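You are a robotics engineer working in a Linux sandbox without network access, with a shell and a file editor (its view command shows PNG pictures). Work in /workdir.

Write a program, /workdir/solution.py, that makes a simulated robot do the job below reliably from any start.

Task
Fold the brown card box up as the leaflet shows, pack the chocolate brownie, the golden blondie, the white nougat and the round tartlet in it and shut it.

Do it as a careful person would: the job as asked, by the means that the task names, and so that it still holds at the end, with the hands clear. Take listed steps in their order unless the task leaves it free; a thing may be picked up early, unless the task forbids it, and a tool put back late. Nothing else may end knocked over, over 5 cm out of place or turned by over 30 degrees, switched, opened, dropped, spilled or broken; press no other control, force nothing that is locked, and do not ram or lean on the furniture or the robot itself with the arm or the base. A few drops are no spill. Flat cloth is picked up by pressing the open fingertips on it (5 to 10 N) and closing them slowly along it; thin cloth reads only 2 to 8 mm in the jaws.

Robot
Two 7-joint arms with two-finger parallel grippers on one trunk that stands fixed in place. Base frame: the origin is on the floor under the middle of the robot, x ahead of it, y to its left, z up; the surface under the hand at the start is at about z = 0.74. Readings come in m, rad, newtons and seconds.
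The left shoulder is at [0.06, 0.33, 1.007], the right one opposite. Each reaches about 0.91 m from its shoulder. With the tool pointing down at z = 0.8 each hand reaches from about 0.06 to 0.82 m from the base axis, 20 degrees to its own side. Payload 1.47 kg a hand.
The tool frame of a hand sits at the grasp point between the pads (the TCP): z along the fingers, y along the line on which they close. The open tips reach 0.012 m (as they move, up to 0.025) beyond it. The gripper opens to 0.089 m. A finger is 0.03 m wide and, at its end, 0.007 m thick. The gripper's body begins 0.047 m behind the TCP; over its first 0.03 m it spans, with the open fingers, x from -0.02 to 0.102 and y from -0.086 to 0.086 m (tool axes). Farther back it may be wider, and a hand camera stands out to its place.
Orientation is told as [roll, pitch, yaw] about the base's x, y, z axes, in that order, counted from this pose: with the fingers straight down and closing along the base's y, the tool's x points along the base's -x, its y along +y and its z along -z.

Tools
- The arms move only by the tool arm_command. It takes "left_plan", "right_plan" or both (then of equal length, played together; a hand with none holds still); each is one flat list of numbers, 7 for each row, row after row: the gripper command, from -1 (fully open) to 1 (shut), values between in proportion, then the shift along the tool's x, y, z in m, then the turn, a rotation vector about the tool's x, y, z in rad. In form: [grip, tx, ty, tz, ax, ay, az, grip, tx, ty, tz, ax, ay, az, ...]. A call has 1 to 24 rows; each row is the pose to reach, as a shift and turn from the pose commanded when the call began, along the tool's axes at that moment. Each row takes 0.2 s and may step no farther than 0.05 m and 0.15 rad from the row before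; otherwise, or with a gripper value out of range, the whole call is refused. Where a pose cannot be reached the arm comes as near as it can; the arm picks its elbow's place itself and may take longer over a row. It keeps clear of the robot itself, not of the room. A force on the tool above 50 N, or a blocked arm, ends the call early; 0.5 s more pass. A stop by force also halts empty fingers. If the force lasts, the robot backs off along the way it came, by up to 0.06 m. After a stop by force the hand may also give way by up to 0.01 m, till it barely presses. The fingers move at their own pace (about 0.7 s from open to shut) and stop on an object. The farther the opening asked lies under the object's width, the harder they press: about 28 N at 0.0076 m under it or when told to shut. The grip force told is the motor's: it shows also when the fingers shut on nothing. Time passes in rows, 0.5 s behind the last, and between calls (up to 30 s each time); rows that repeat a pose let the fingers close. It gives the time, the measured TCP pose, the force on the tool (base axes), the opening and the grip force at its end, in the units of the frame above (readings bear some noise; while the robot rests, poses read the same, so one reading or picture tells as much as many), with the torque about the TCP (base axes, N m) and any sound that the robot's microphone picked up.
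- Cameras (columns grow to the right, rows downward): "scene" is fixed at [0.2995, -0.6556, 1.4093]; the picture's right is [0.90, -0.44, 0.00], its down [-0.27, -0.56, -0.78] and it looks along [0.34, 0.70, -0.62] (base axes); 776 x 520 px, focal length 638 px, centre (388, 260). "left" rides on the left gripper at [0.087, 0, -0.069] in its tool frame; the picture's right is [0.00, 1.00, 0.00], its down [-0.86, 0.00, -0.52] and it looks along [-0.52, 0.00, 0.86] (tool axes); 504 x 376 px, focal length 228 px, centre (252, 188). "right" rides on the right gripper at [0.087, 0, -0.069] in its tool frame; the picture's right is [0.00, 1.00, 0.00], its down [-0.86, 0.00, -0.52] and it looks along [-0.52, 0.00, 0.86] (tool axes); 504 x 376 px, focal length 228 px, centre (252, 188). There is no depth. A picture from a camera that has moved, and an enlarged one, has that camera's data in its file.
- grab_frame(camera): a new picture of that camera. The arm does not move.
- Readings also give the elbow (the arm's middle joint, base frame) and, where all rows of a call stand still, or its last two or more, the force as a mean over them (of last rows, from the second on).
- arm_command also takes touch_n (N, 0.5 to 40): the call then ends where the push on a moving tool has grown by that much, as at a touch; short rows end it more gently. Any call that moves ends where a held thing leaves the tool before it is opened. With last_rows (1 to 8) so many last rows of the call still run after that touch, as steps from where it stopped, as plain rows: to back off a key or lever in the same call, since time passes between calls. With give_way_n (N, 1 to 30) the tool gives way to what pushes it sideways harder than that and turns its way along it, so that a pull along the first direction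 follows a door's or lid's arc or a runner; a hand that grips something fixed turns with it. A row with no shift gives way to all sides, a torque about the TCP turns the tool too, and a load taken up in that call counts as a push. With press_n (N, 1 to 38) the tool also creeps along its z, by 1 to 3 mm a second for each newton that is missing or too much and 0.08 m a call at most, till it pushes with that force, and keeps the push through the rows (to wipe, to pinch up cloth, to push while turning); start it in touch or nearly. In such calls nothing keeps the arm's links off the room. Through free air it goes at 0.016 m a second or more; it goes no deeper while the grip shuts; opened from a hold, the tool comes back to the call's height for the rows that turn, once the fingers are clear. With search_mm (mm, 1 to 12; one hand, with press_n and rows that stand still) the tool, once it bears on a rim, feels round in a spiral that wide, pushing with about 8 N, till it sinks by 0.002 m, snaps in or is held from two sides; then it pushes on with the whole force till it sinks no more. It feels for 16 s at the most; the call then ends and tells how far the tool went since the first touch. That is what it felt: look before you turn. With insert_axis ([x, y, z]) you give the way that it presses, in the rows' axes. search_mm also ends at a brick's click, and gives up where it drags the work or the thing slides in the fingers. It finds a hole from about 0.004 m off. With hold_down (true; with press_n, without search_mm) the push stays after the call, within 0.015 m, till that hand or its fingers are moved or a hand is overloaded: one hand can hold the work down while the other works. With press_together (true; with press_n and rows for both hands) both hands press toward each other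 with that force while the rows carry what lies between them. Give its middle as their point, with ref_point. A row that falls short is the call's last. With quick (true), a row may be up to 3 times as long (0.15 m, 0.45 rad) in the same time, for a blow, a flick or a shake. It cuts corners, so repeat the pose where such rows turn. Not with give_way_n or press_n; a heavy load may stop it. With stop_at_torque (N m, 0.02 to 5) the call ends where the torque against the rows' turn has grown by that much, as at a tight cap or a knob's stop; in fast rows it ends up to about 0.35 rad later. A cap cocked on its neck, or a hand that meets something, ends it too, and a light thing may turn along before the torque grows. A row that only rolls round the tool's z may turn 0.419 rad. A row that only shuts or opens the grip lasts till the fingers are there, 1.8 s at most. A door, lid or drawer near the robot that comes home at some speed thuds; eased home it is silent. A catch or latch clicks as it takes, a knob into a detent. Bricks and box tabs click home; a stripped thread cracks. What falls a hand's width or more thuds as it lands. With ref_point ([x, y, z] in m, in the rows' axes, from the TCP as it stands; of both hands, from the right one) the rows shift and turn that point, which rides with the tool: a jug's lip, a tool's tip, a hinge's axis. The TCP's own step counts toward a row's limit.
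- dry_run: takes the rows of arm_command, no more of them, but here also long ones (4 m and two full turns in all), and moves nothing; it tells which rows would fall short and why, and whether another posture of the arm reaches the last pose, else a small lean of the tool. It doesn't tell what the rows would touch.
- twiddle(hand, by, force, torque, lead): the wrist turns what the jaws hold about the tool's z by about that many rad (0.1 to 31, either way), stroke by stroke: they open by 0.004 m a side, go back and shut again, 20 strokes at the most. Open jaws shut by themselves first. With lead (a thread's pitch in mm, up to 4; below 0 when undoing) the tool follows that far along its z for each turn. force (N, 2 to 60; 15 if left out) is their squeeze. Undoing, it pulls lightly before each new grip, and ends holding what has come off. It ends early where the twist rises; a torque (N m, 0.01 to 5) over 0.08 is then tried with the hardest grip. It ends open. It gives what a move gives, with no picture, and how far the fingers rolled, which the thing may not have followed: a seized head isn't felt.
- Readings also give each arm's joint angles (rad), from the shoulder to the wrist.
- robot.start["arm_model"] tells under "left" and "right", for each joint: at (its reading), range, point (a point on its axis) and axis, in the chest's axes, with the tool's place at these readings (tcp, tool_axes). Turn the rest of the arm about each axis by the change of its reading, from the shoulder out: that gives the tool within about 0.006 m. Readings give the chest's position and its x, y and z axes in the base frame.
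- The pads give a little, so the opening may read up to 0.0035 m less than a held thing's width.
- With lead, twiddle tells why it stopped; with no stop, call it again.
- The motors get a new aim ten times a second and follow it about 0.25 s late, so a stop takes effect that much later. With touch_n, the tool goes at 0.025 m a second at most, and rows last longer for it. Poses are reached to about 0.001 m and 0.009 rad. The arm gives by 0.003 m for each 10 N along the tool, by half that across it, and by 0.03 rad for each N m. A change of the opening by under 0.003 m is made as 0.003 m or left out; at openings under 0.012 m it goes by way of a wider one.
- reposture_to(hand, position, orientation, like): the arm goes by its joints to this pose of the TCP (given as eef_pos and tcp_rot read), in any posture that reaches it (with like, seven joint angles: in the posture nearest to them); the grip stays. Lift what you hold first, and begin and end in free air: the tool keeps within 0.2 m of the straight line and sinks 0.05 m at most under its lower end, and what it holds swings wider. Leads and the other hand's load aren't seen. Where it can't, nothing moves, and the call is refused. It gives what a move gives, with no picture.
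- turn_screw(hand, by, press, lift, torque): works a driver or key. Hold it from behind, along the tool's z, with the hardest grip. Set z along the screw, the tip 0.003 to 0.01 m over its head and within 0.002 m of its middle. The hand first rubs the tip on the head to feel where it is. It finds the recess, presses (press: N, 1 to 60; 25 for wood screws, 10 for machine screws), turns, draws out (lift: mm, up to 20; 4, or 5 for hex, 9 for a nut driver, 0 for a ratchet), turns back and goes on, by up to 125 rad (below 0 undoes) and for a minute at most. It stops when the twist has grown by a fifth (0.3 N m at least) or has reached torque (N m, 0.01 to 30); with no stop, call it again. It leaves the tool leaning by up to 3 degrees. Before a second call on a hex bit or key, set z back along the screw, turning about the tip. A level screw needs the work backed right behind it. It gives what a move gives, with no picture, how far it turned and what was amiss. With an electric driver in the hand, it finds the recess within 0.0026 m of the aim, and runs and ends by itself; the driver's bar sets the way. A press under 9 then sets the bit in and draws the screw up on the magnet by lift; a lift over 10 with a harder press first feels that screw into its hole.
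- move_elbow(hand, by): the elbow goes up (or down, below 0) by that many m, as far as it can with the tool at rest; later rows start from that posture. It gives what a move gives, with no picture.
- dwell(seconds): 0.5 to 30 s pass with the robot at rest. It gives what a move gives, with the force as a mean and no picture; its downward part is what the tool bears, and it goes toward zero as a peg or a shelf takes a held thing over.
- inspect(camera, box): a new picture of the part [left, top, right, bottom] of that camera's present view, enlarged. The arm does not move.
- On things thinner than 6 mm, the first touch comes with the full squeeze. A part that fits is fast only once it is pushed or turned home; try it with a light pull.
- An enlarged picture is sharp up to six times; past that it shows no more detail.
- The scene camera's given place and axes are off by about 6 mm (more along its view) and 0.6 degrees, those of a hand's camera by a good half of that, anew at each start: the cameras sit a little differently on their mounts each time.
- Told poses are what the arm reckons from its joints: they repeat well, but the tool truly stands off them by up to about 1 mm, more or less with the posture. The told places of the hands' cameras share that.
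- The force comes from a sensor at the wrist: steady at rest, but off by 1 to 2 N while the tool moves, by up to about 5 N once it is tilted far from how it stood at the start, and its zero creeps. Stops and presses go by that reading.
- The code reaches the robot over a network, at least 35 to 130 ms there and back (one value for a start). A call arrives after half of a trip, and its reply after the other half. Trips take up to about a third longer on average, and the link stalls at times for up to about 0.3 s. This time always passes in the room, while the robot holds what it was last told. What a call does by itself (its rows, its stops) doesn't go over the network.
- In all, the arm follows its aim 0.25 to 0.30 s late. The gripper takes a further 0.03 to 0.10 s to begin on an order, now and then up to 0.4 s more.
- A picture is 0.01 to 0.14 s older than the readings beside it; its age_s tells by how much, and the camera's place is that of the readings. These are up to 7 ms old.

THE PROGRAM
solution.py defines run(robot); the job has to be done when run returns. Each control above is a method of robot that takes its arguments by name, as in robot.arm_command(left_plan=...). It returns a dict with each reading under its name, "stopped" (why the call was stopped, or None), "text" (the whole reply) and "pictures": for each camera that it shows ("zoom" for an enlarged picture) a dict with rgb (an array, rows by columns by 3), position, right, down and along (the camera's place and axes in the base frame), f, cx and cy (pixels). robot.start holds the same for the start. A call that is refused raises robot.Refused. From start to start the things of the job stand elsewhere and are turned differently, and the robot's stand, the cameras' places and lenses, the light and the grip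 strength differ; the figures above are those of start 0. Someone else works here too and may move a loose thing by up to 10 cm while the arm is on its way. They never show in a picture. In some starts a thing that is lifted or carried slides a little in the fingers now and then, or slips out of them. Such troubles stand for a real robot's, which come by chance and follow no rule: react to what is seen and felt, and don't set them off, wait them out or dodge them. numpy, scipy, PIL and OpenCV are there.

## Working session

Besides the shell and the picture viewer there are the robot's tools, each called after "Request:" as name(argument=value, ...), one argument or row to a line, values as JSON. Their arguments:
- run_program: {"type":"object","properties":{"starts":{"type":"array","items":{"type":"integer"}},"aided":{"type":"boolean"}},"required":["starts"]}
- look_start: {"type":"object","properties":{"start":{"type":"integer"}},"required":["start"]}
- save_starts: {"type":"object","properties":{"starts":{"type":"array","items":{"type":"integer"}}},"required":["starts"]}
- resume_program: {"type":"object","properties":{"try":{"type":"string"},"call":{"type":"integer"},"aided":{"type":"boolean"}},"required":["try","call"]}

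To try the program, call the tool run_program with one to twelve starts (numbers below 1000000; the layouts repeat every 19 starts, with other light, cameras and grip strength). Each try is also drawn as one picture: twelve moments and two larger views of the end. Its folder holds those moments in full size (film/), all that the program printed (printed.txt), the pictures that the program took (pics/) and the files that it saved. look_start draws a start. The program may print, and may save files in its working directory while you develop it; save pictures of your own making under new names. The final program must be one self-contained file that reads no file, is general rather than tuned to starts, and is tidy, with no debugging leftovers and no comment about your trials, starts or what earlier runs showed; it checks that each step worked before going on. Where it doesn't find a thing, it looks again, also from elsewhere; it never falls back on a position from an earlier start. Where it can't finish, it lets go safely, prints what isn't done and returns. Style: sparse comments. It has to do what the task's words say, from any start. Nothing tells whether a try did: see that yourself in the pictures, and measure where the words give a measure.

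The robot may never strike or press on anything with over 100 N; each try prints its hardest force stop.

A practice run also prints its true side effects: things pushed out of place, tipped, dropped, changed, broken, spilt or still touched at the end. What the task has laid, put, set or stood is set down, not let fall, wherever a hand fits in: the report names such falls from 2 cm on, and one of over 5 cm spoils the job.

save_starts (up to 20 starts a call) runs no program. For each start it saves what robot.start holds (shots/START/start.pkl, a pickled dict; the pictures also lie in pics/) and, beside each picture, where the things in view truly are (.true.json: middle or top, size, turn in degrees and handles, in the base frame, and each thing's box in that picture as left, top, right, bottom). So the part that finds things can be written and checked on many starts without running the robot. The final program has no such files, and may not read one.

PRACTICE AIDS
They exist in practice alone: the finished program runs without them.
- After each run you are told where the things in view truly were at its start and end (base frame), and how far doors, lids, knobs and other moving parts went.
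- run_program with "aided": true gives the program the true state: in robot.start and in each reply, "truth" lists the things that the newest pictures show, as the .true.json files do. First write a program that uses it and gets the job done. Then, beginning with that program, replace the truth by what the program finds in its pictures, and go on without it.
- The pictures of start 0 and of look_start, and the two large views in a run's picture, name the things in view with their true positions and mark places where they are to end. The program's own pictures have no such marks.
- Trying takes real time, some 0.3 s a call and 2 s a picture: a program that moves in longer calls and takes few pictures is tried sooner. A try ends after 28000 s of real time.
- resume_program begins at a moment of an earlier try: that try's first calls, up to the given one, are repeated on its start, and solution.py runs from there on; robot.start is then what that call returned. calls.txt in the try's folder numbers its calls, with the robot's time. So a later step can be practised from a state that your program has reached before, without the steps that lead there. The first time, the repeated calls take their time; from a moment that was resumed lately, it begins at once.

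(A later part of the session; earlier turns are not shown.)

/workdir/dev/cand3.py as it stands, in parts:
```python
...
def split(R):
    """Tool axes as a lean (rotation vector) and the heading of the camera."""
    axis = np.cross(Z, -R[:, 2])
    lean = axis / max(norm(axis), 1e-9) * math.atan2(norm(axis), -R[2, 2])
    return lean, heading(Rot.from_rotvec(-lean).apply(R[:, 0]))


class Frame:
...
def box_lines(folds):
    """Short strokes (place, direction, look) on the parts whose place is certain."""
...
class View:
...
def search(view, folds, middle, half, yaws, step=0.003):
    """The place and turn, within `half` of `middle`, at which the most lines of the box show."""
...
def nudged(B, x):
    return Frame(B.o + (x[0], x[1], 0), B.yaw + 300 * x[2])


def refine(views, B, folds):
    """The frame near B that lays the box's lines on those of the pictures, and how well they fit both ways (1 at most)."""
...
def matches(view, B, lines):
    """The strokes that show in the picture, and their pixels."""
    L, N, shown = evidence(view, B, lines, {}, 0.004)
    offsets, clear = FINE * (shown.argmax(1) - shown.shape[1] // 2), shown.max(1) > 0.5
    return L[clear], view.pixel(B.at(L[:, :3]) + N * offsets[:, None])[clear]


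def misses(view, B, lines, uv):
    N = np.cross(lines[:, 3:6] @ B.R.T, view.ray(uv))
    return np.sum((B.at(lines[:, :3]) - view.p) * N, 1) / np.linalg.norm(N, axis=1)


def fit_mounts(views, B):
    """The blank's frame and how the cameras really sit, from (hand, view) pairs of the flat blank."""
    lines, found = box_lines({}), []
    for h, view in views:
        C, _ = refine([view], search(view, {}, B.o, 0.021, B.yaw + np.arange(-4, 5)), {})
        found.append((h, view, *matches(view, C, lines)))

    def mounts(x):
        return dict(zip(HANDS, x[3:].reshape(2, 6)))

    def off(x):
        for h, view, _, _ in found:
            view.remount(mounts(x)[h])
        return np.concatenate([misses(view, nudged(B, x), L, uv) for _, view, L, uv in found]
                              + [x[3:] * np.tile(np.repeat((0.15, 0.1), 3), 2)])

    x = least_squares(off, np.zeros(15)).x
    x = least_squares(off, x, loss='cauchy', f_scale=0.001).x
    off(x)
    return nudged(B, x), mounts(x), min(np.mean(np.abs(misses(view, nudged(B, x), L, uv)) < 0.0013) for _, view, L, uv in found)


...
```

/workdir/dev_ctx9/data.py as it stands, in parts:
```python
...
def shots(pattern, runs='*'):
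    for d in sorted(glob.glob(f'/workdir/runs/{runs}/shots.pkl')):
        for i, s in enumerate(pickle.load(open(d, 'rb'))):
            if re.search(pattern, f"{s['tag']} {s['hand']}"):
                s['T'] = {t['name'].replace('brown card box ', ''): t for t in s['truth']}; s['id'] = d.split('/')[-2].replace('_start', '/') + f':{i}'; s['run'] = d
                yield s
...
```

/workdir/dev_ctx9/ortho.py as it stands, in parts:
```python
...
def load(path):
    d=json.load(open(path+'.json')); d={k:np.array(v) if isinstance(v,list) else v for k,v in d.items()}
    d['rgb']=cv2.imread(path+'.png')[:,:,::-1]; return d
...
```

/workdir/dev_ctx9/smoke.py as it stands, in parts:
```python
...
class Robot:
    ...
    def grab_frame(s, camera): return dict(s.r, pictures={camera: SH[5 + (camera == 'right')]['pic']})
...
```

View /workdir/runs/083_start11/film.png

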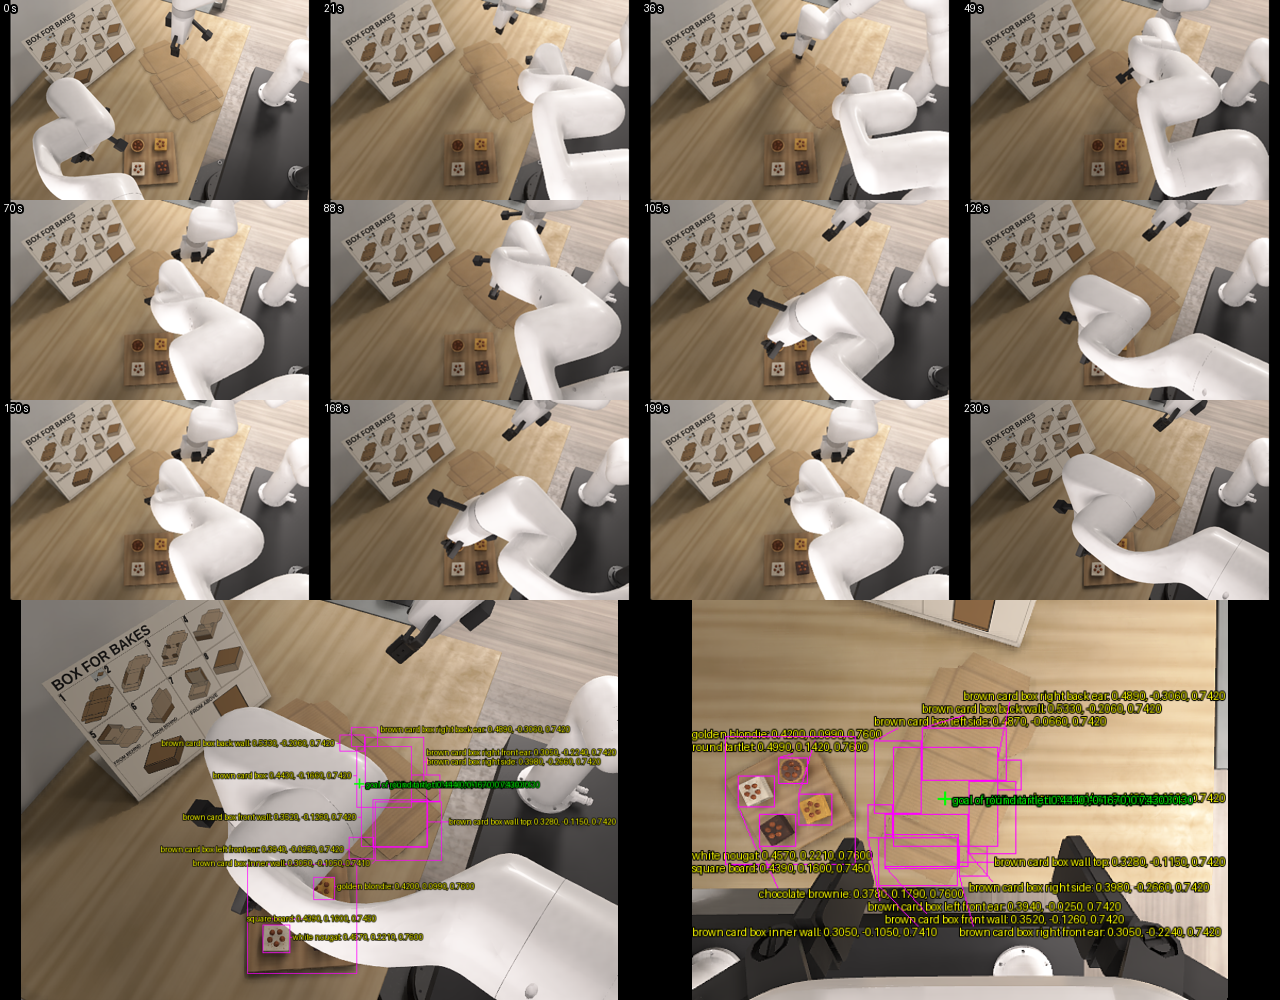

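```bash
cd /workdir; cat > dev/cal.py <<'E'
import sys,pickle,numpy as np,importlib.util,os
src=''.join(open(f'dev/a{i}.py').read() for i in range(4))
exec(src)
np.set_printoptions(precision=4,suppress=True,linewidth=200)
S=pickle.load(open(sys.argv[1]+'/shots.pkl','rb'))
cal=[s for s in S if 'calibrate' in s['tag'] and 'find_box' not in s['tag'] and 'overview' not in s['tag']]
print(len(S),len(cal))
for k in range(0,min(len(cal),12),6):
    ss=cal[k:k+6]
    B=Frame(ss[0]['B'][0],ss[0]['B'][1]); print('B',B.o,B.yaw,[t['centre']+[t['yaw']] for t in ss[0]['truth'] if t['name']=='brown card box'])
    views=[(s['hand'],View(s['pic'],np.zeros(6),s['w'])) for s in ss]
    lines=box_lines({})
    for h,v in views:
        C0=search(v,{},B.o,0.021,B.yaw+np.arange(-4,5)); C,f=refine([v],C0,{})
        L,uv=matches(v,C,lines); print(h,'search',C0.o[:2],round(C0.yaw,1),'refine',C.o[:2],round(C.yaw,1),round(f,2),len(L))
    F,m,fit=fit_mounts(views,B); print(F.o,F.yaw,m,fit)
from PIL import Image
W,H=504,376
A=Image.new('RGB',(W*3,H*2))
for i,s in enumerate(cal[:6]): A.paste(Image.fromarray(s['pic']['rgb']),(i//2*W,i%2*H))
A.save('view/cal.png')
E
python3 dev/cal.py runs/083_start11
```

```text
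73 54
B [ 0.446 -0.168  0.74 ] -113.55 [[0.443, -0.166, 0.742, -114.0]]
left search [ 0.437 -0.162] -113.6 refine [ 0.4377 -0.1633] -113.3 0.71 42
right search [ 0.443 -0.165] -113.6 refine [ 0.4428 -0.1638] -113.6 0.82 28
left search [ 0.443 -0.159] -114.6 refine [ 0.4433 -0.1615] -114.0 0.7 18
right search [ 0.443 -0.171] -114.6 refine [ 0.4413 -0.1705] -113.6 0.71 40
left search [ 0.44  -0.159] -113.6 refine [ 0.4388 -0.1593] -113.6 0.7 46
right search [ 0.443 -0.168] -113.6 refine [ 0.444 -0.168] -113.2 0.71 48
[ 0.441  -0.1654  0.74  ] -114.01063309769161 {'left': array([ 0.0017,  0.0011, -0.004 ,  0.007 ,  0.0054,  0.0106]), 'right': array([-0.0008,  0.0049, -0.0024, -0.0013, -0.003 ,  0.007 ])} 0.5555555555555556
B [ 0.446  -0.1678  0.74  ] -113.55 [[0.443, -0.166, 0.742, -114.0]]
left search [ 0.437  -0.1618] -113.6 refine [ 0.4375 -0.1628] -113.4 0.73 41
right search [ 0.443  -0.1618] -113.6 refine [ 0.4428 -0.1635] -113.5 0.8 28
left search [ 0.443  -0.1588] -114.6 refine [ 0.4433 -0.1613] -113.9 0.7 18
right search [ 0.443  -0.1708] -114.6 refine [ 0.4415 -0.1708] -113.5 0.71 39
left search [ 0.44   -0.1588] -113.6 refine [ 0.4388 -0.159 ] -113.6 0.69 45
right search [ 0.443  -0.1678] -113.6 refine [ 0.444  -0.1678] -113.2 0.72 48
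[ 0.441  -0.1654  0.74  ] -113.94296437421427 {'left': array([ 0.0023,  0.0011, -0.004 ,  0.0069,  0.0051,  0.01  ]), 'right': array([-0.0002,  0.0048, -0.0019, -0.0008, -0.0043,  0.0055])} 0.5
```

View /workdir/view/cal.png

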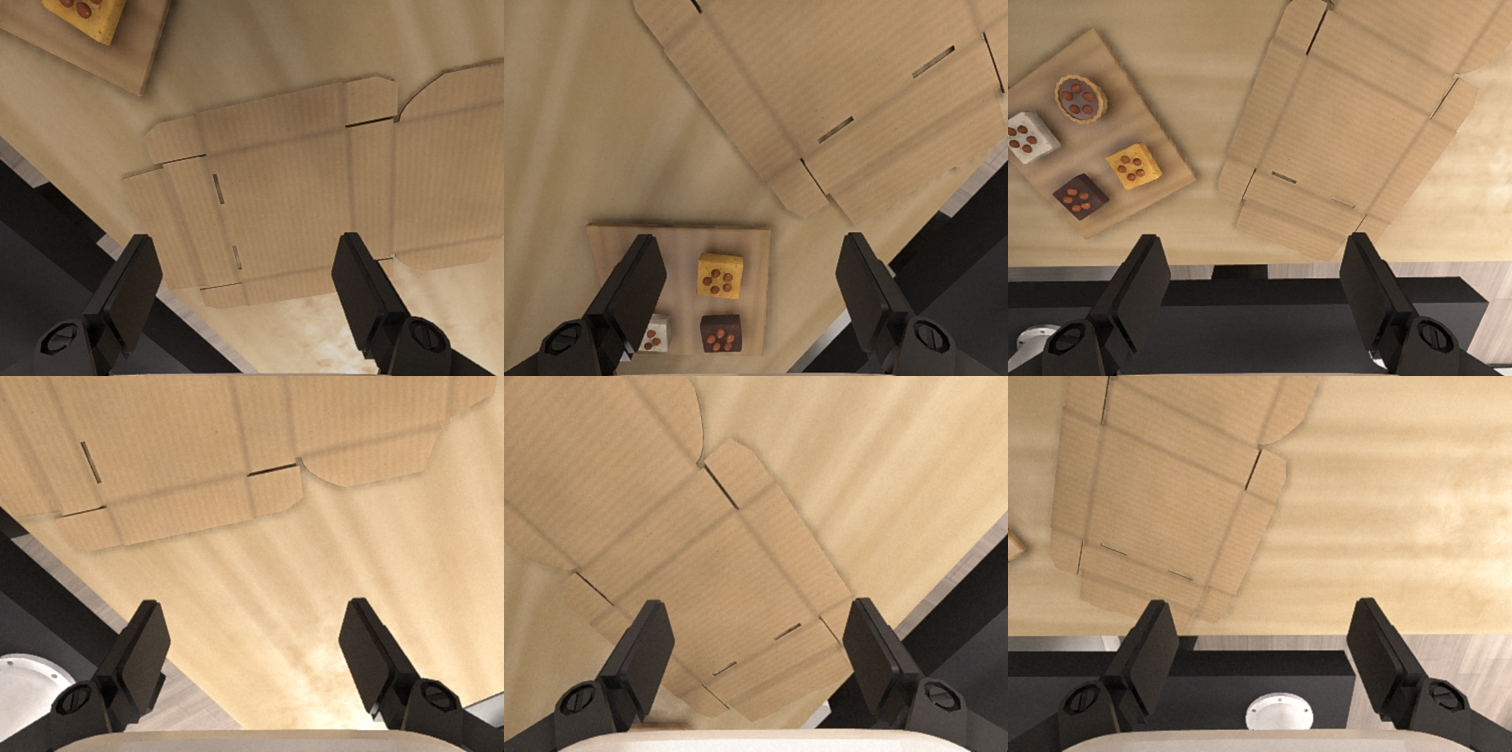

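```bash
cd /workdir; cat > dev/cal2.py <<'E'
import sys,pickle,glob,numpy as np,os
from multiprocessing import Pool
src=''.join(open(f'dev/a{i}.py').read() for i in range(4))
src=src.replace("    return nudged(B, x), mounts(x), min(","    global RES; RES=[(L,misses(view, nudged(B, x), L, uv)) for _, view, L, uv in found]\n    return nudged(B, x), mounts(x), min(")
exec(src)
np.set_printoptions(precision=2,suppress=True,linewidth=220)
def one(d):
    try: S=pickle.load(open(d+'/shots.pkl','rb'))
    except Exception: return None
    cal=[s for s in S if s['tag'].split(' ',1)[1].startswith('calibrate') or 'calibrate:' in s['tag'] and 'find_box' not in s['tag']][:6]
    if len(cal)<6: return None
    out=[{k:s[k] for k in ('hand','pic','w','B','truth')} for s in cal]
    pickle.dump(out,open('calset/'+os.path.basename(d)+'.pkl','wb'))
    return d
os.makedirs('calset',exist_ok=True)
dirs=sorted(glob.glob('runs/*_start*'))
dirs=[d for d in dirs if os.path.exists(d+'/shots.pkl') and int(os.path.basename(d)[:3])>=55]
print(len(dirs))
with Pool(4) as p: r=[x for x in p.map(one,dirs) if x]
print(len(r))
E
nproc; free -g | head -2; python3 dev/cal2.py; ls calset | wc -l; ls calset | tr '\n' ' '; ls runs/079_start138/pics | head -30; cat runs/079_start138/pics/$(ls runs/079_start138/pics | grep json | sed -n 8p)
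```

```text
2
               total        used        free      shared  buff/cache   available
Mem:               3           0           3           0           0           3
80
60
60
055_start10.pkl 055_start11.pkl 055_start13.pkl 055_start14.pkl 055_start15.pkl 055_start17.pkl 055_start18.pkl 055_start2.pkl 055_start3.pkl 055_start5.pkl 055_start6.pkl 055_start7.pkl 060_start14.pkl 060_start19.pkl 060_start20.pkl 060_start21.pkl 060_start23.pkl 060_start25.pkl 060_start27.pkl 060_start28.pkl 060_start31.pkl 060_start34.pkl 060_start35.pkl 060_start37.pkl 062_start20.pkl 062_start22.pkl 062_start24.pkl 062_start26.pkl 062_start28.pkl 062_start29.pkl 062_start32.pkl 062_start36.pkl 071_start39.pkl 071_start40.pkl 071_start41.pkl 071_start42.pkl 071_start43.pkl 071_start44.pkl 071_start45.pkl 071_start46.pkl 071_start48.pkl 071_start49.pkl 071_start51.pkl 071_start55.pkl 082_start10.pkl 082_start146.pkl 082_start151.pkl 082_start153.pkl 082_start3.pkl 082_start5.pkl 082_start7.pkl 082_start9.pkl 083_start1.pkl 083_start11.pkl 083_start153.pkl 083_start2.pkl 083_start3.pkl 083_start4.pkl 083_start6.pkl 083_start8.pkl 000_left.json
000_left.png
000_right.json
000_right.png
000_scene.json
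000_scene.png
007_left.json
007_left.png
008_right.json
008_right.png
012_right.json
012_right.png
038_right.json
038_right.png
064_right.json
064_right.png
088_right.json
088_right.png
090_left.json
090_left.png
091_right.json
091_right.png
094_left.json
094_left.png
095_right.json
095_right.png
097_left.json
097_left.png
098_right.json
098_right.png
{"position": [0.4814, -0.1993, 1.2023], "right": [-0.0034, -1.0, 0.0035], "down": [-0.9998, 0.0034, 0.0216], "along": [-0.0216, -0.0034, -0.9998], "f": 228.1, "cx": 252.0, "cy": 188.0, "age_s": 0.044}
```

```bash
cd /workdir; cat > dev/cal3.py <<'E'
import sys,pickle,glob,numpy as np,os
from multiprocessing import Pool
src=''.join(open(f'dev/a{i}.py').read() for i in range(4))
src=src.replace("    off(x)\n    return nudged","    off(x)\n    global RES; RES=[(L,misses(view, nudged(B, x), L, uv)) for _, view, L, uv in found]\n    return nudged")
exec(src)
np.set_printoptions(precision=2,suppress=True,linewidth=220)
def one(f):
    ss=pickle.load(open(f,'rb'))
    B=Frame(ss[0]['B'][0],ss[0]['B'][1])
    views=[(s['hand'],View(s['pic'],np.zeros(6),s['w'])) for s in ss]
    F,m,fit=fit_mounts(views,B)
    t=[t for s in ss for t in s['truth'] if t['name']=='brown card box']
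    e=(F.o[:2]-t[0]['centre'][:2])*1000 if t else np.zeros(2)
    sh=np.array([np.mean(np.abs(r)<0.0013) for L,r in RES]); sh2=np.array([np.mean(np.abs(r)<0.002) for L,r in RES])
    s=f"{f[7:-4]:13} fit {fit:.2f} err {np.round(e,1)} n {[len(r) for L,r in RES]} s13 {sh} min20 {sh2.min():.2f} med {max(np.median(np.abs(r)) for L,r in RES)*1000:.2f} all {np.mean(np.abs(np.concatenate([r for L,r in RES]))<0.0013):.2f}"
    if len(sys.argv)>1:
        for L,r in RES: s+='\n'+' '.join(f'({l[0]*1000:.0f},{l[1]*1000:.0f}{"-" if abs(l[3])>.7 else "|"}){x*1000:.1f}' for l,x in zip(L,r))
    return s
fs=sys.argv[1:] or sorted(glob.glob('calset/*.pkl'))
with Pool(2) as p:
    for s in p.imap(one,fs): print(s)
E
OMP_NUM_THREADS=1 python3 dev/cal3.py | sort -k3 -n | cut -c1-170; python3 dev/cal3.py calset/083_start11.pkl
```

```text
083_start11   fit 0.56 err [-2.   0.6] n [42, 28, 18, 40, 46, 48] s13 [0.76 0.89 0.56 0.95 0.96 0.94] min20 0.72 med 0.99 all 0.87
055_start11   fit 0.65 err [-1.7  1.3] n [44, 28, 17, 40, 46, 48] s13 [0.86 0.86 0.65 0.9  0.96 0.98] min20 0.76 med 0.78 all 0.90
082_start3    fit 0.75 err [0.2 0. ] n [46, 24, 16, 42, 47, 48] s13 [0.96 0.96 0.75 0.98 0.96 0.98] min20 0.94 med 0.55 all 0.95
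083_start4    fit 0.75 err [1.9 0.9] n [44, 26, 16, 40, 48, 48] s13 [0.95 0.92 0.75 0.95 0.98 0.98] min20 0.88 med 0.52 all 0.95
082_start9    fit 0.76 err [ 1.4 -0.2] n [43, 28, 17, 36, 49, 49] s13 [0.95 0.96 0.76 0.94 0.96 1.  ] min20 0.94 med 0.44 all 0.95
060_start20   fit 0.80 err [0.6 1. ] n [41, 30, 15, 38, 45, 49] s13 [0.98 0.97 0.8  0.95 1.   0.96] min20 0.93 med 0.50 all 0.96
055_start14   fit 0.81 err [0.  0.7] n [44, 26, 16, 41, 48, 48] s13 [0.93 1.   0.81 0.98 0.98 0.96] min20 0.98 med 0.45 all 0.96
055_start6    fit 0.81 err [0.7 1.2] n [47, 22, 16, 43, 47, 47] s13 [0.96 0.95 0.81 0.95 0.94 0.96] min20 0.88 med 0.49 all 0.94
083_start3    fit 0.81 err [-0.3  0.4] n [46, 25, 16, 41, 46, 48] s13 [0.98 0.96 0.81 0.98 0.93 1.  ] min20 0.96 med 0.45 all 0.96
055_start7    fit 0.82 err [-0.3  1.2] n [44, 25, 17, 41, 47, 48] s13 [0.93 0.96 0.82 0.95 0.98 0.96] min20 0.96 med 0.42 all 0.95
055_start2    fit 0.83 err [-0.7  1.3] n [44, 18, 16, 24, 47, 46] s13 [1.   0.89 1.   0.83 0.98 1.  ] min20 0.92 med 0.28 all 0.96
062_start32   fit 0.83 err [ 0.5 -1.1] n [46, 22, 17, 40, 48, 47] s13 [0.83 0.95 0.88 0.97 0.96 1.  ] min20 0.95 med 0.67 all 0.94
055_start13   fit 0.88 err [ 2.  -0.6] n [43, 27, 17, 40, 47, 47] s13 [0.95 0.96 0.88 0.95 0.96 0.98] min20 0.88 med 0.32 all 0.95
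055_start15   fit 0.88 err [1.1 0.5] n [40, 28, 17, 39, 48, 48] s13 [1.   0.96 0.88 0.97 1.   1.  ] min20 0.96 med 0.33 all 0.98
055_start17   fit 0.88 err [0.9 0.8] n [44, 21, 16, 42, 47, 47] s13 [0.95 0.95 0.88 0.95 0.94 0.96] min20 0.95 med 0.47 all 0.94
055_start18   fit 0.88 err [0.  0.4] n [45, 20, 17, 43, 47, 47] s13 [0.98 0.95 0.88 0.95 0.96 0.96] min20 0.95 med 0.43 all 0.95
060_start23   fit 0.88 err [ 1.  -0.7] n [46, 27, 16, 39, 47, 48] s13 [0.96 0.96 0.88 0.97 0.96 0.98] min20 0.94 med 0.41 all 0.96
060_start25   fit 0.88 err [ 0.6 -0.5] n [45, 22, 16, 42, 48, 47] s13 [0.98 0.95 0.88 0.98 0.96 0.96] min20 0.98 med 0.34 all 0.96
062_start36   fit 0.88 err [ 0.6 -0.9] n [47, 20, 17, 43, 47, 47] s13 [0.91 0.95 0.88 0.95 0.96 0.96] min20 0.95 med 0.59 all 0.94
071_start48   fit 0.88 err [ 0.6 -0.5] n [45, 20, 17, 43, 47, 46] s13 [0.96 0.95 0.88 0.95 0.96 0.98] min20 0.94 med 0.49 all 0.95
071_start55   fit 0.88 err [0.1 0.3] n [46, 20, 17, 42, 47, 47] s13 [1.   0.95 0.88 1.   1.   0.98] min20 1.00 med 0.33 all 0.98
082_start7    fit 0.88 err [-1.2  1.6] n [45, 26, 17, 40, 47, 48] s13 [0.93 0.92 0.88 0.97 0.98 1.  ] min20 0.96 med 0.61 all 0.96
083_start1    fit 0.88 err [-0.2 -0.6] n [44, 25, 17, 41, 48, 48] s13 [0.95 0.96 0.88 0.95 0.96 0.96] min20 0.94 med 0.41 all 0.95
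083_start153  fit 0.88 err [1.5 1. ] n [45, 25, 16, 43, 48, 48] s13 [1.   0.96 0.88 0.95 0.96 0.96] min20 0.98 med 0.53 all 0.96
083_start2    fit 0.89 err [-0.7  1.3] n [45, 19, 17, 43, 47, 47] s13 [0.98 0.89 0.94 1.   0.98 0.96] min20 0.89 med 0.34 all 0.97
071_start51   fit 0.90 err [ 0.6 -1. ] n [41, 27, 17, 40, 48, 48] s13 [0.9  0.96 0.94 0.95 0.98 0.94] min20 0.94 med 0.48 all 0.95
082_start146  fit 0.90 err [-0.5  0.1] n [46, 21, 16, 43, 47, 47] s13 [0.96 0.9  0.94 0.93 0.98 0.98] min20 0.95 med 0.50 all 0.95
071_start41   fit 0.91 err [-1.2  0.3] n [42, 12, 17, 34, 48, 11] s13 [0.95 0.92 1.   0.94 1.   0.91] min20 0.92 med 0.40 all 0.96
060_start35   fit 0.93 err [0.5 0.4] n [44, 29, 15, 40, 45, 49] s13 [0.98 0.93 0.93 0.97 1.   0.96] min20 0.93 med 0.47 all 0.97
071_start39   fit 0.93 err [0.1 2.1] n [41, 27, 15, 41, 41, 48] s13 [0.98 0.96 0.93 0.95 0.95 0.96] min20 0.95 med 0.41 all 0.96
071_start42   fit 0.93 err [-1.9  0.4] n [36, 26, 15, 40, 44, 48] s13 [0.97 0.96 0.93 0.95 1.   0.96] min20 0.95 med 0.35 all 0.97
071_start49   fit 0.93 err [0.  0.6] n [42, 30, 15, 41, 48, 48] s13 [0.93 0.97 0.93 0.98 0.96 1.  ] min20 0.97 med 0.38 all 0.96
055_start3    fit 0.94 err [-0.  -0.1] n [46, 25, 16, 42, 46, 48] s13 [0.96 0.96 0.94 1.   0.98 0.96] min20 1.00 med 0.61 all 0.97
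055_start5    fit 0.94 err [1.4 1.2] n [44, 21, 17, 44, 47, 47] s13 [0.95 0.95 0.94 0.95 1.   0.96] min20 0.95 med 0.41 all 0.96
060_start14   fit 0.94 err [-1.   1.1] n [44, 26, 16, 41, 48, 48] s13 [1.   1.   0.94 0.98 0.96 0.98] min20 0.98 med 0.52 all 0.98
060_start19   fit 0.94 err [ 1.1 -0.7] n [46, 22, 17, 43, 47, 47] s13 [0.98 0.95 0.94 0.95 0.96 0.96] min20 0.95 med 0.35 all 0.96
060_start21   fit 0.94 err [1.2 0.4] n [45, 20, 17, 43, 46, 47] s13 [0.96 0.95 0.94 0.95 0.98 0.98] min20 0.96 med 0.42 all 0.96
060_start27   fit 0.94 err [0.8 0.7] n [42, 24, 16, 42, 47, 47] s13 [1.   0.96 0.94 0.95 0.96 0.96] min20 0.94 med 0.45 all 0.96
060_start28   fit 0.94 err [-0.5  1.4] n [44, 28, 17, 40, 47, 48] s13 [1.   0.96 0.94 0.97 1.   0.98] min20 0.97 med 0.40 all 0.98
062_start20   fit 0.94 err [0.5 1.1] n [43, 27, 17, 38, 48, 48] s13 [0.98 0.96 0.94 0.97 1.   0.96] min20 0.98 med 0.53 all 0.97
062_start24   fit 0.94 err [-0.3  0.2] n [44, 22, 16, 43, 47, 47] s13 [0.95 0.95 0.94 0.95 0.96 0.96] min20 0.94 med 0.39 all 0.95
062_start29   fit 0.94 err [-1.1  0.6] n [44, 20, 17, 43, 47, 47] s13 [0.95 0.95 0.94 0.95 0.96 0.96] min20 0.94 med 0.33 all 0.95
071_start43   fit 0.94 err [-1.7 -0.2] n [45, 23, 16, 42, 47, 47] s13 [0.98 0.96 0.94 0.98 1.   0.98] min20 1.00 med 0.40 all 0.98
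071_start44   fit 0.94 err [ 1.5 -0.1] n [44, 23, 16, 43, 47, 47] s13 [0.98 0.96 0.94 0.98 0.98 0.96] min20 0.98 med 0.47 all 0.97
071_start45   fit 0.94 err [ 0.1 -0.6] n [43, 26, 17, 39, 48, 48] s13 [0.95 1.   0.94 0.97 0.98 0.98] min20 0.95 med 0.36 all 0.97
082_start10   fit 0.94 err [-0.8  0.5] n [45, 20, 17, 43, 47, 47] s13 [1.   0.95 0.94 1.   1.   0.98] min20 1.00 med 0.35 all 0.99
082_start151  fit 0.94 err [0.8 0.6] n [45, 24, 16, 42, 46, 47] s13 [0.98 0.96 0.94 1.   1.   0.96] min20 0.94 med 0.50 all 0.98
082_start153  fit 0.94 err [0.8 0.7] n [45, 26, 16, 40, 48, 48] s13 [0.98 0.96 0.94 0.95 0.98 0.98] min20 0.94 med 0.48 all 0.97
082_start5    fit 0.94 err [0.7 1. ] n [45, 20, 17, 43, 48, 47] s13 [0.96 0.95 0.94 0.95 0.96 0.96] min20 0.95 med 0.41 all 0.95
083_start6    fit 0.94 err [0.4 1.3] n [47, 21, 17, 43, 47, 47] s13 [0.96 0.95 0.94 0.95 0.96 0.96] min20 0.94 med 0.38 all 0.95
083_start8    fit 0.94 err [0.1 1. ] n [45, 20, 17, 44, 47, 47] s13 [1.   0.95 0.94 0.95 0.98 0.96] min20 0.94 med 0.41 all 0.97
060_start31   fit 0.95 err [ 2.6 -0. ] n [43, 23, 15, 43, 48, 47] s13 [1.   0.96 1.   0.95 0.98 0.96] min20 0.95 med 0.35 all 0.97
060_start34   fit 0.95 err [-0.1  1.3] n [46, 22, 16, 43, 46, 46] s13 [0.96 0.95 1.   0.95 0.98 0.98] min20 0.95 med 0.36 all 0.97
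060_start37   fit 0.95 err [0.4 0.6] n [44, 20, 16, 43, 47, 47] s13 [0.98 0.95 1.   0.95 0.98 0.96] min20 0.95 med 0.37 all 0.97
062_start26   fit 0.95 err [-0.1  0.4] n [44, 27, 16, 42, 48, 48] s13 [1.   1.   1.   0.95 1.   0.98] min20 0.98 med 0.34 all 0.99
071_start40   fit 0.95 err [1.8 1.4] n [42, 21, 16, 42, 46, 47] s13 [1.   0.95 1.   0.95 0.98 0.96] min20 0.95 med 0.39 all 0.97
071_start46   fit 0.95 err [-0.3  0.1] n [46, 22, 17, 41, 47, 47] s13 [0.96 0.95 1.   0.95 0.96 0.96] min20 0.98 med 0.49 all 0.96
062_start28   fit 0.96 err [-0.5  0.9] n [44, 27, 17, 40, 47, 49] s13 [0.98 0.96 1.   0.97 0.96 0.96] min20 0.97 med 0.37 all 0.97
055_start10   fit 0.98 err [-0.7  0.9] n [47, 21, 17, 42, 47, 47] s13 [1.   1.   1.   0.98 1.   0.98] min20 1.00 med 0.40 all 0.99
062_start22   fit 1.00 err [-0.6  0.5] n [44, 24, 16, 41, 46, 48] s13 [1. 1. 1. 1. 1. 1.] min20 1.00 med 0.34 all 1.00
083_start11   fit 0.56 err [-2.   0.6] n [42, 28, 18, 40, 46, 48] s13 [0.76 0.89 0.56 0.95 0.96 0.94] min20 0.72 med 0.99 all 0.87
(71,-76-)-1.4 (18,-76-)-0.9 (0,-76-)-0.2 (-18,-76-)-0.3 (-71,76-)-0.4 (-53,76-)-0.4 (-36,76-)-0.0 (-18,76-)-0.5 (0,76-)-0.5 (-70,122-)-1.7 (-53,122-)-1.7 (-35,122-)-1.8 (-18,122-)-1.8 (0,122-)-1.4 (18,122-)-1.4 (-86,-62|)-0.9 (-86,-44|)-1.4 (-86,-27|)-1.0 (-86,-9|)-1.4 (-86,9|)-1.1 (-86,27|)-0.7 (-86,44|)-0.7 (-86,62|)-0.8 (86,9|)0.8 (86,-9|)1.3 (86,-27|)0.6 (86,-44|)0.6 (86,-62|)0.7 (-82,157|)-0.4 (-82,174|)-0.1 (-82,191|)-0.1 (-82,209|)-0.1 (82,243|)-0.0 (82,226|)0.4 (82,209|)0.1 (82,191|)0.2 (-100,-73-)0.5 (-118,-73-)0.4 (-118,73-)-0.6 (-100,73-)-0.2 (118,-73-)0.9 (100,-73-)0.8
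(71,-76-)-2.6 (18,-76-)-1.4 (0,-76-)-1.0 (36,76-)0.0 (53,76-)0.0 (71,76-)0.4 (35,122-)-0.7 (53,122-)-0.3 (70,122-)-0.3 (64,265-)0.8 (86,62|)-0.5 (86,44|)-0.5 (86,27|)-0.5 (86,9|)-0.1 (86,-9|)-0.6 (86,-27|)-1.0 (86,-44|)-1.0 (86,-62|)-1.4 (82,243|)-0.4 (82,226|)0.0 (82,209|)-0.4 (82,191|)-0.4 (82,174|)-0.8 (82,157|)-0.4 (118,-73-)0.2 (100,-73-)0.2 (100,73-)0.5 (118,73-)0.1
(71,-76-)-3.5 (18,-76-)-2.6 (0,-76-)-2.0 (-18,-76-)-2.2 (-71,-76-)2.4 (-86,-62|)-0.2 (-86,-44|)-0.8 (-86,-27|)0.1 (-86,-9|)-0.6 (-86,9|)-0.5 (-86,27|)0.1 (-86,44|)0.2 (-86,62|)-0.1 (86,-62|)-0.1 (-100,-73-)-1.7 (-118,-73-)-1.1 (-118,73-)1.5 (-100,73-)2.4
(71,-76-)-1.9 (18,-76-)-0.2 (0,-76-)0.2 (-18,-76-)-0.2 (-71,-76-)1.8 (-36,76-)0.5 (-18,76-)0.1 (0,76-)0.2 (18,76-)-0.2 (36,76-)-0.6 (53,76-)-0.2 (71,76-)-0.6 (-70,122-)-1.2 (-53,122-)-0.8 (-35,122-)-1.1 (-18,122-)-1.1 (0,122-)-1.1 (18,122-)-1.1 (35,122-)-1.0 (53,122-)-1.0 (70,122-)-1.0 (-86,-62|)0.4 (-86,-44|)0.0 (86,62|)0.1 (86,44|)-0.3 (86,27|)-0.3 (86,9|)-0.3 (86,-9|)-0.2 (86,-27|)-0.6 (86,-44|)-0.6 (86,-62|)-0.6 (-82,157|)0.4 (-82,174|)0.4 (82,191|)-0.0 (82,174|)-0.4 (82,157|)0.0 (-100,-73-)0.3 (-118,-73-)0.3 (100,73-)-0.0 (118,73-)-0.4
(18,-76-)-2.1 (0,-76-)-1.2 (-18,-76-)-1.2 (-71,-76-)-1.9 (-71,76-)0.7 (-53,76-)0.6 (-36,76-)1.0 (-18,76-)0.6 (0,76-)1.0 (18,76-)0.1 (36,76-)0.1 (53,76-)0.5 (71,76-)0.5 (-70,122-)-0.2 (-53,122-)-0.3 (-35,122-)-0.3 (-18,122-)-0.3 (0,122-)0.0 (18,122-)0.0 (35,122-)-0.4 (53,122-)-0.1 (70,122-)-0.5 (-86,-62|)-0.2 (-86,-44|)-0.6 (-86,-27|)-0.6 (-86,-9|)-1.0 (-86,9|)-0.5 (-86,27|)-0.1 (-86,44|)-0.1 (-86,62|)-0.1 (86,62|)0.3 (86,44|)-0.0 (86,27|)0.1 (86,9|)0.2 (86,-9|)0.3 (86,-27|)-0.5 (86,-44|)-0.4 (86,-62|)-0.7 (82,174|)-0.3 (82,157|)0.2 (-100,-73-)-0.7 (-118,-73-)-0.6 (-118,73-)0.4 (-100,73-)1.2 (100,73-)0.5 (118,73-)0.5
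(71,-76-)-1.4 (18,-76-)-1.3 (0,-76-)-0.6 (-18,-76-)-1.1 (-71,-76-)1.8 (-71,76-)0.8 (-53,76-)0.7 (-36,76-)0.9 (-18,76-)0.4 (0,76-)0.7 (18,76-)0.2 (36,76-)0.0 (53,76-)-0.1 (71,76-)-0.2 (-53,122-)-0.4 (-35,122-)-0.9 (-18,122-)-0.6 (0,122-)-0.7 (18,122-)-0.5 (35,122-)-1.0 (53,122-)0.1 (70,122-)-0.8 (-86,-62|)0.5 (-86,-44|)-0.0 (-86,-27|)0.3 (-86,-9|)-0.2 (-86,9|)-0.3 (-86,27|)0.0 (-86,44|)0.3 (-86,62|)0.2 (86,62|)0.1 (86,44|)0.4 (86,27|)-0.2 (86,9|)0.1 (86,-9|)0.4 (86,-27|)-0.5 (86,-44|)-0.3 (86,-62|)-0.8 (82,174|)-0.3 (82,157|)0.4 (-100,-73-)0.0 (-118,-73-)0.3 (-118,73-)0.4 (-100,73-)1.0 (118,-73-)0.6 (100,-73-)0.4 (100,73-)0.4 (118,73-)0.3
```

```bash
cd /workdir; python3 - <<'E'
import re
p='dev/a2.py'; s=open(p).read()
old='''    return nudged(B, x), mounts(x), min(np.mean(np.abs(misses(view, nudged(B, x), L, uv)) < 0.0013) for _, view, L, uv in found)'''
new='''    return nudged(B, x), mounts(x), max(np.median(np.abs(misses(view, nudged(B, x), L, uv))) if len(L) > 5 else 1 for _, view, L, uv in found)'''
print(old in s)
E
grep -n "fit_mounts" dev/a[0-7].py; sed -n 30,48p runs/083_start1/trace.txt | cut -c1-220; echo; sed -n 32,56p runs/083_start153/trace.txt | cut -c1-200; ls runs/083_start1
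```

```text
True
dev/a2.py:150:def fit_mounts(views, B):
dev/a4.py:71:        F, mounts, fit = fit_mounts(views, B)
31 drag:787<bring:817  |l[0,0,0] w0.0 g21.7 |r[0,0,0] w0.0 g22.6
32 drag:788<bring:817  |l[0,0,0] w0.0 g20.3 |r[0,0,0] w0.0 g22.4
33 drag:790<bring:817  |l[-1,-1,1] w0.0 g21.7 |r[0,0,2] w0.0 g22.3
34 bear:267<drag:793  |l[0,-1,7] w0.0 g21.7 |r[0,0,2] w0.0 g22.8
35 bear:267<drag:793  |l[0,-1,7] w0.0 g22.0 |r[2,0,7] w0.0 g21.9
36 bear:267<drag:793  |l[0,-1,7] w0.0 g22.0 |r[0,0,7] w0.0 g21.6
37 drag:806<bring:817 box[0.549,-0.164,0.742]-167/0 |l[-4,-2,7] w0.0 g21.9 |r[3,-2,9] w0.0 g22.1
38 drag:806<bring:817 box[0.545,-0.166,0.742]-162/0 |l[-3,-3,8] w0.0 g21.6 |r[2,-3,8] w0.0 g22.3
39 drag:806<bring:817 box[0.542,-0.166,0.742]-157/0 |l[-3,-4,7] w0.0 g22.1 |r[3,-2,9] w0.0 g21.8
40 drag:806<bring:817 box[0.538,-0.164,0.742]-152/0 |l[-2,-3,7] w0.0 g21.0 |r[4,-1,10] w0.0 g22.5
41 drag:806<bring:817 box[0.539,-0.161,0.742]-149/0 |l[1,-1,1] w0.0 g20.9 |r[0,0,1] w0.0 g22.1 !! stopped in row 2 (left hand): the force on the tool passed its limit at 50 N (the readings
FAIL a hand has run into something
42 back_off:243<withdraw:247 box[0.544,-0.161,0.742]-150/0 |r[0,0,0] w0.0 g22.1
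43 back_off:243<withdraw:247 box[0.543,-0.163,0.742]-150/0
44 withdraw:248<attempt:1394 
45 survey:665<lay_out:1360 
46 survey:665<lay_out:1360 
47 overview:637<survey:666  |l[0,-2,-1] w88.8 g0.1
48 overview:637<survey:666  |l[0,-2,0] w88.8 g0.0

32 overview:637<find_box:645 
33 overview:637<find_box:645 
35 drag:787<bring:817  |l[0,0,0] w0.0 g20.7 |r[0,-1,0] w0.0 g22.4
36 drag:788<bring:817  |l[0,0,0] w0.0 g20.3 |r[0,0,0] w0.0 g22.3
37 drag:790<bring:817  |l[0,0,0] w0.0 g21.3 |r[0,0,0] w0.0 g22.1
38 bear:267<drag:793  |l[2,-2,8] w0.0 g22.0 |r[0,0,1] w0.0 g22.3
39 bear:267<drag:793  |l[1,-1,8] w0.0 g21.9 |r[0,0,1] w0.0 g21.8
40 bear:267<drag:793  |l[1,-1,8] w0.0 g22.2 |r[-1,-1,4] w0.0 g21.6
41 bear:267<drag:793  |l[0,0,7] w0.0 g22.5 |r[3,0,11] w0.0 g21.8
42 bear:267<drag:793  |l[1,0,8] w0.0 g22.2 |r[-1,0,7] w0.0 g21.9
43 drag:806<bring:817 box[0.581,-0.173,0.742]-169/0 |l[-4,-1,8] w0.0 g22.0 |r[2,-2,8] w0.0 g22.1
44 drag:806<bring:817 box[0.575,-0.169,0.742]-164/0 |l[-4,-2,8] w0.0 g21.8 |r[2,-2,8] w0.0 g22.2
45 drag:806<bring:817 box[0.57,-0.169,0.742]-159/0 |l[-2,-2,8] w0.0 g22.2 |r[2,-2,7] w0.0 g22.0
46 drag:806<bring:817 box[0.568,-0.167,0.742]-155/0 |l[-1,-3,5] w0.0 g20.8 |r[3,-1,9] w0.0 g21.9
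47 drag:806<bring:817 box[0.577,-0.166,0.741]-155/0 |l[-3,-4,9] w0.0 g20.4 |r[3,0,8] w0.0 g22.2
48 drag:806<bring:817 box[0.585,-0.165,0.742]-154/0 |l[-2,-5,9] w0.0 g20.8 |r[3,0,8] w0.0 g22.1
49 drag:806<bring:817 box[0.593,-0.16,0.741]-153/0 |l[-1,-5,8] w0.0 g21.2 |r[3,1,8] w0.0 g21.6
50 drag:806<bring:817 box[0.602,-0.151,0.741]-152/0 |l[0,-5,8] w0.0 g20.9 |r[2,2,7] w0.0 g22.2
51 drag:809<bring:817  |l[0,0,0] w0.0 g20.9 |r[0,0,0] w0.0 g22.5
52 bring:818<lay_out:1361  |l[0,0,0] w0.0 g20.7 |r[0,0,0] w0.0 g22.2
53 bring:818<lay_out:1361  |r[0,0,0] w0.0 g21.8
54 bring:818<lay_out:1361  |r[-1,0,0] w0.0 g22.2
55 overview:637<find_box:645 
56 overview:637<find_box:645 
58 drag:787<bring:817  |l[0,0,0] w0.0 g22.7 |r[-1,0,0] w0.0 g22.4
calls.txt
film
film.png
pics
printed.txt
shots.pkl
solution.py
trace.txt
```

```bash
cd /workdir; cat > solution.py <<'E'
import numpy as np
def run(robot):
    s = robot.start
    print(s['text'][:1500])
    for h in ('left', 'right'):
        print(h, np.round(s[h + '_joint angles'], 2), s[h + '_elbow'], s[h + '_eef_pos'], s[h + '_tcp_rot'])
    for c in ('scene', 'left', 'right'):
        robot.grab_frame(camera=c)
E
```

```text
(no output)
```

Request:
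resume_program(
  try="083_start1",
  call=40,
)

```text
start 1: the program ran to its end; ended at 56 s after 3 calls; force stops 0; side effects: bake box right front ear is still touched; bake box right back ear is still touched; picture: runs/084_start1/film.png
truly, at the start (base frame, m): brown card box middle [0.587, -0.208, 0.741], turned 154.0 degrees; chocolate brownie middle [0.429, 0.156, 0.76], turned -23.0 degrees; brown card box inside top [0.586, -0.209, 0.743], turned 154.0 degrees; golden blondie middle [0.509, 0.116, 0.76], turned -33.0 degrees; white nougat middle [0.47, 0.237, 0.76], turned -30.0 degrees; round tartlet middle [0.55, 0.196, 0.76], turned -27.0 degrees; brown card box right back ear middle [0.446, -0.248, 0.741], turned to 0.0 degrees (shut 90.0, open 0.0); brown card box right side middle [0.489, -0.16, 0.741], turned to 0.0 degrees (shut 90.0, open 0.0); brown card box right lid wing middle [0.412, -0.34, 0.741], turned to 0.0 degrees (shut 90.0, open 0.0); brown card box back wall middle [0.543, -0.297, 0.741], turned to -0.0 degrees (shut 90.0, open 0.0); brown card box right front ear middle [0.534, -0.068, 0.741], turned to -0.0 degrees (shut 90.0, open 0.0); brown card box lid middle [0.502, -0.381, 0.741], turned to 0.0 degrees (shut 90.0, open 0.0); square board middle [0.49, 0.176, 0.745], turned -27.0 degrees; brown card box front wall middle [0.631, -0.119, 0.741], turned to -0.0 degrees (shut 90.0, open 0.0); brown card box wall top middle [0.642, -0.096, 0.741], turned to -0.0 degrees (shut 90.0, open 0.0); brown card box lid flap middle [0.462, -0.462, 0.741], turned to 0.0 degrees (shut 90.0, open 0.0)
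truly, at the end (base frame, m): brown card box middle [0.538, -0.164, 0.742], turned -152.0 degrees; chocolate brownie middle [0.429, 0.156, 0.76], turned -23.0 degrees; brown card box inside top [0.539, -0.165, 0.743], turned -152.0 degrees; golden blondie middle [0.509, 0.116, 0.76], turned -33.0 degrees; white nougat middle [0.47, 0.237, 0.76], turned -30.0 degrees; round tartlet middle [0.55, 0.196, 0.76], turned -27.0 degrees; brown card box right back ear middle [0.487, -0.302, 0.741], turned to -0.0 degrees (shut 90.0, open 0.0); brown card box right front ear middle [0.394, -0.124, 0.741], turned to 0.0 degrees (shut 90.0, open 0.0); brown card box right side middle [0.441, -0.215, 0.741], turned to -0.0 degrees (shut 90.0, open 0.0); brown card box right lid wing middle [0.542, -0.383, 0.742], turned to 0.0 degrees (shut 90.0, open 0.0); brown card box back wall middle [0.584, -0.251, 0.742], turned to 0.0 degrees (shut 90.0, open 0.0); brown card box lid middle [0.628, -0.335, 0.742], turned to -0.0 degrees (shut 90.0, open 0.0); brown card box front wall middle [0.491, -0.076, 0.742], turned to 0.0 degrees (shut 90.0, open 0.0); brown card box wall top middle [0.479, -0.053, 0.742], turned to -0.0 degrees (shut 90.0, open 0.0); brown card box inner wall middle [0.467, -0.03, 0.742], turned to -0.0 degrees (shut 90.0, open 0.0); brown card box lid flap middle [0.67, -0.414, 0.742], turned to 0.0 degrees (shut 90.0, open 0.0)
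truly, parts that move: brown card box right back ear turns from 90 (shut) to 0 (open) degrees: 0 at the start, 0 to 0 on the way, -0 at the end; brown card box right side turns from 90 (shut) to 0 (open) degrees: 0 at the start, 0 to 0 on the way, -0 at the end; brown card box right lid wing turns from 90 (shut) to 0 (open) degrees: 0 at the start, 0 to 0 on the way, 0 at the end; brown card box back wall turns from 90 (shut) to 0 (open) degrees: -0 at the start, -0 to -0 on the way, 0 at the end; brown card box right front ear turns from 90 (shut) to 0 (open) degrees: -0 at the start, -0 to -0 on the way, 0 at the end; brown card box lid turns from 90 (shut) to 0 (open) degrees: 0 at the start, 0 to 0 on the way, -0 at the end; brown card box front wall turns from 90 (shut) to 0 (open) degrees: -0 at the start, -0 to -0 on the way, 0 at the end; brown card box wall top turns from 90 (shut) to 0 (open) degrees: -0 at the start, -0 to -0 on the way, -0 at the end
clock: 55.3
left_eef_pos: [0.3861, -0.1532, 0.7694]
left_tcp_rot: [0.0, 0.178, 2.166]
left_ft_force: [1.8, 3.1, 7.0]
left_moment: [0.14, -0.09, -0.03]
left_grip_width: 0.0
left_grip_force: 20.7
left_joint angles: [0.66, 0.586, 0.326, 1.939, -0.363, 0.49, 0.251]
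left_elbow: [0.2111, 0.1919, 1.2241]
right_eef_pos: [0.5085, -0.3075, 0.7692]
right_tcp_rot: [-0.004, 0.171, -3.096]
right_ft_force: [-3.9, 0.4, 9.7]
right_moment: [0.01, 0.22, 0.02]
right_grip_width: 0.0
right_grip_force: 21.8
right_joint angles: [0.339, 0.25, -0.258, 2.473, 0.227, 0.262, -0.166]
right_elbow: [0.179, -0.302, 1.2779]
left joints allow a turn about the tool's z of: [3.665, -3.665]
right joints allow a turn about the tool's z of: [3.84, -3.84]
chest position: [-0.0003, 0.0002, 1.0072]
chest axes: [[1.0, 0.0, 0.0003], [0.0, 1.0, -0.0002], [-0.0003, 0.0002, 1.0]]
left [ 0.66  0.59  0.33  1.94 -0.36  0.49  0.25] [0.2111, 0.1919, 1.2241] [0.3861, -0.1532, 0.7694] [0.0, 0.178, 2.166]
right [ 0.34  0.25 -0.26  2.47  0.23  0.26 -0.17] [0.179, -0.302, 1.2779] [0.5085, -0.3075, 0.7692] [-0.004, 0.171, -3.096]
```

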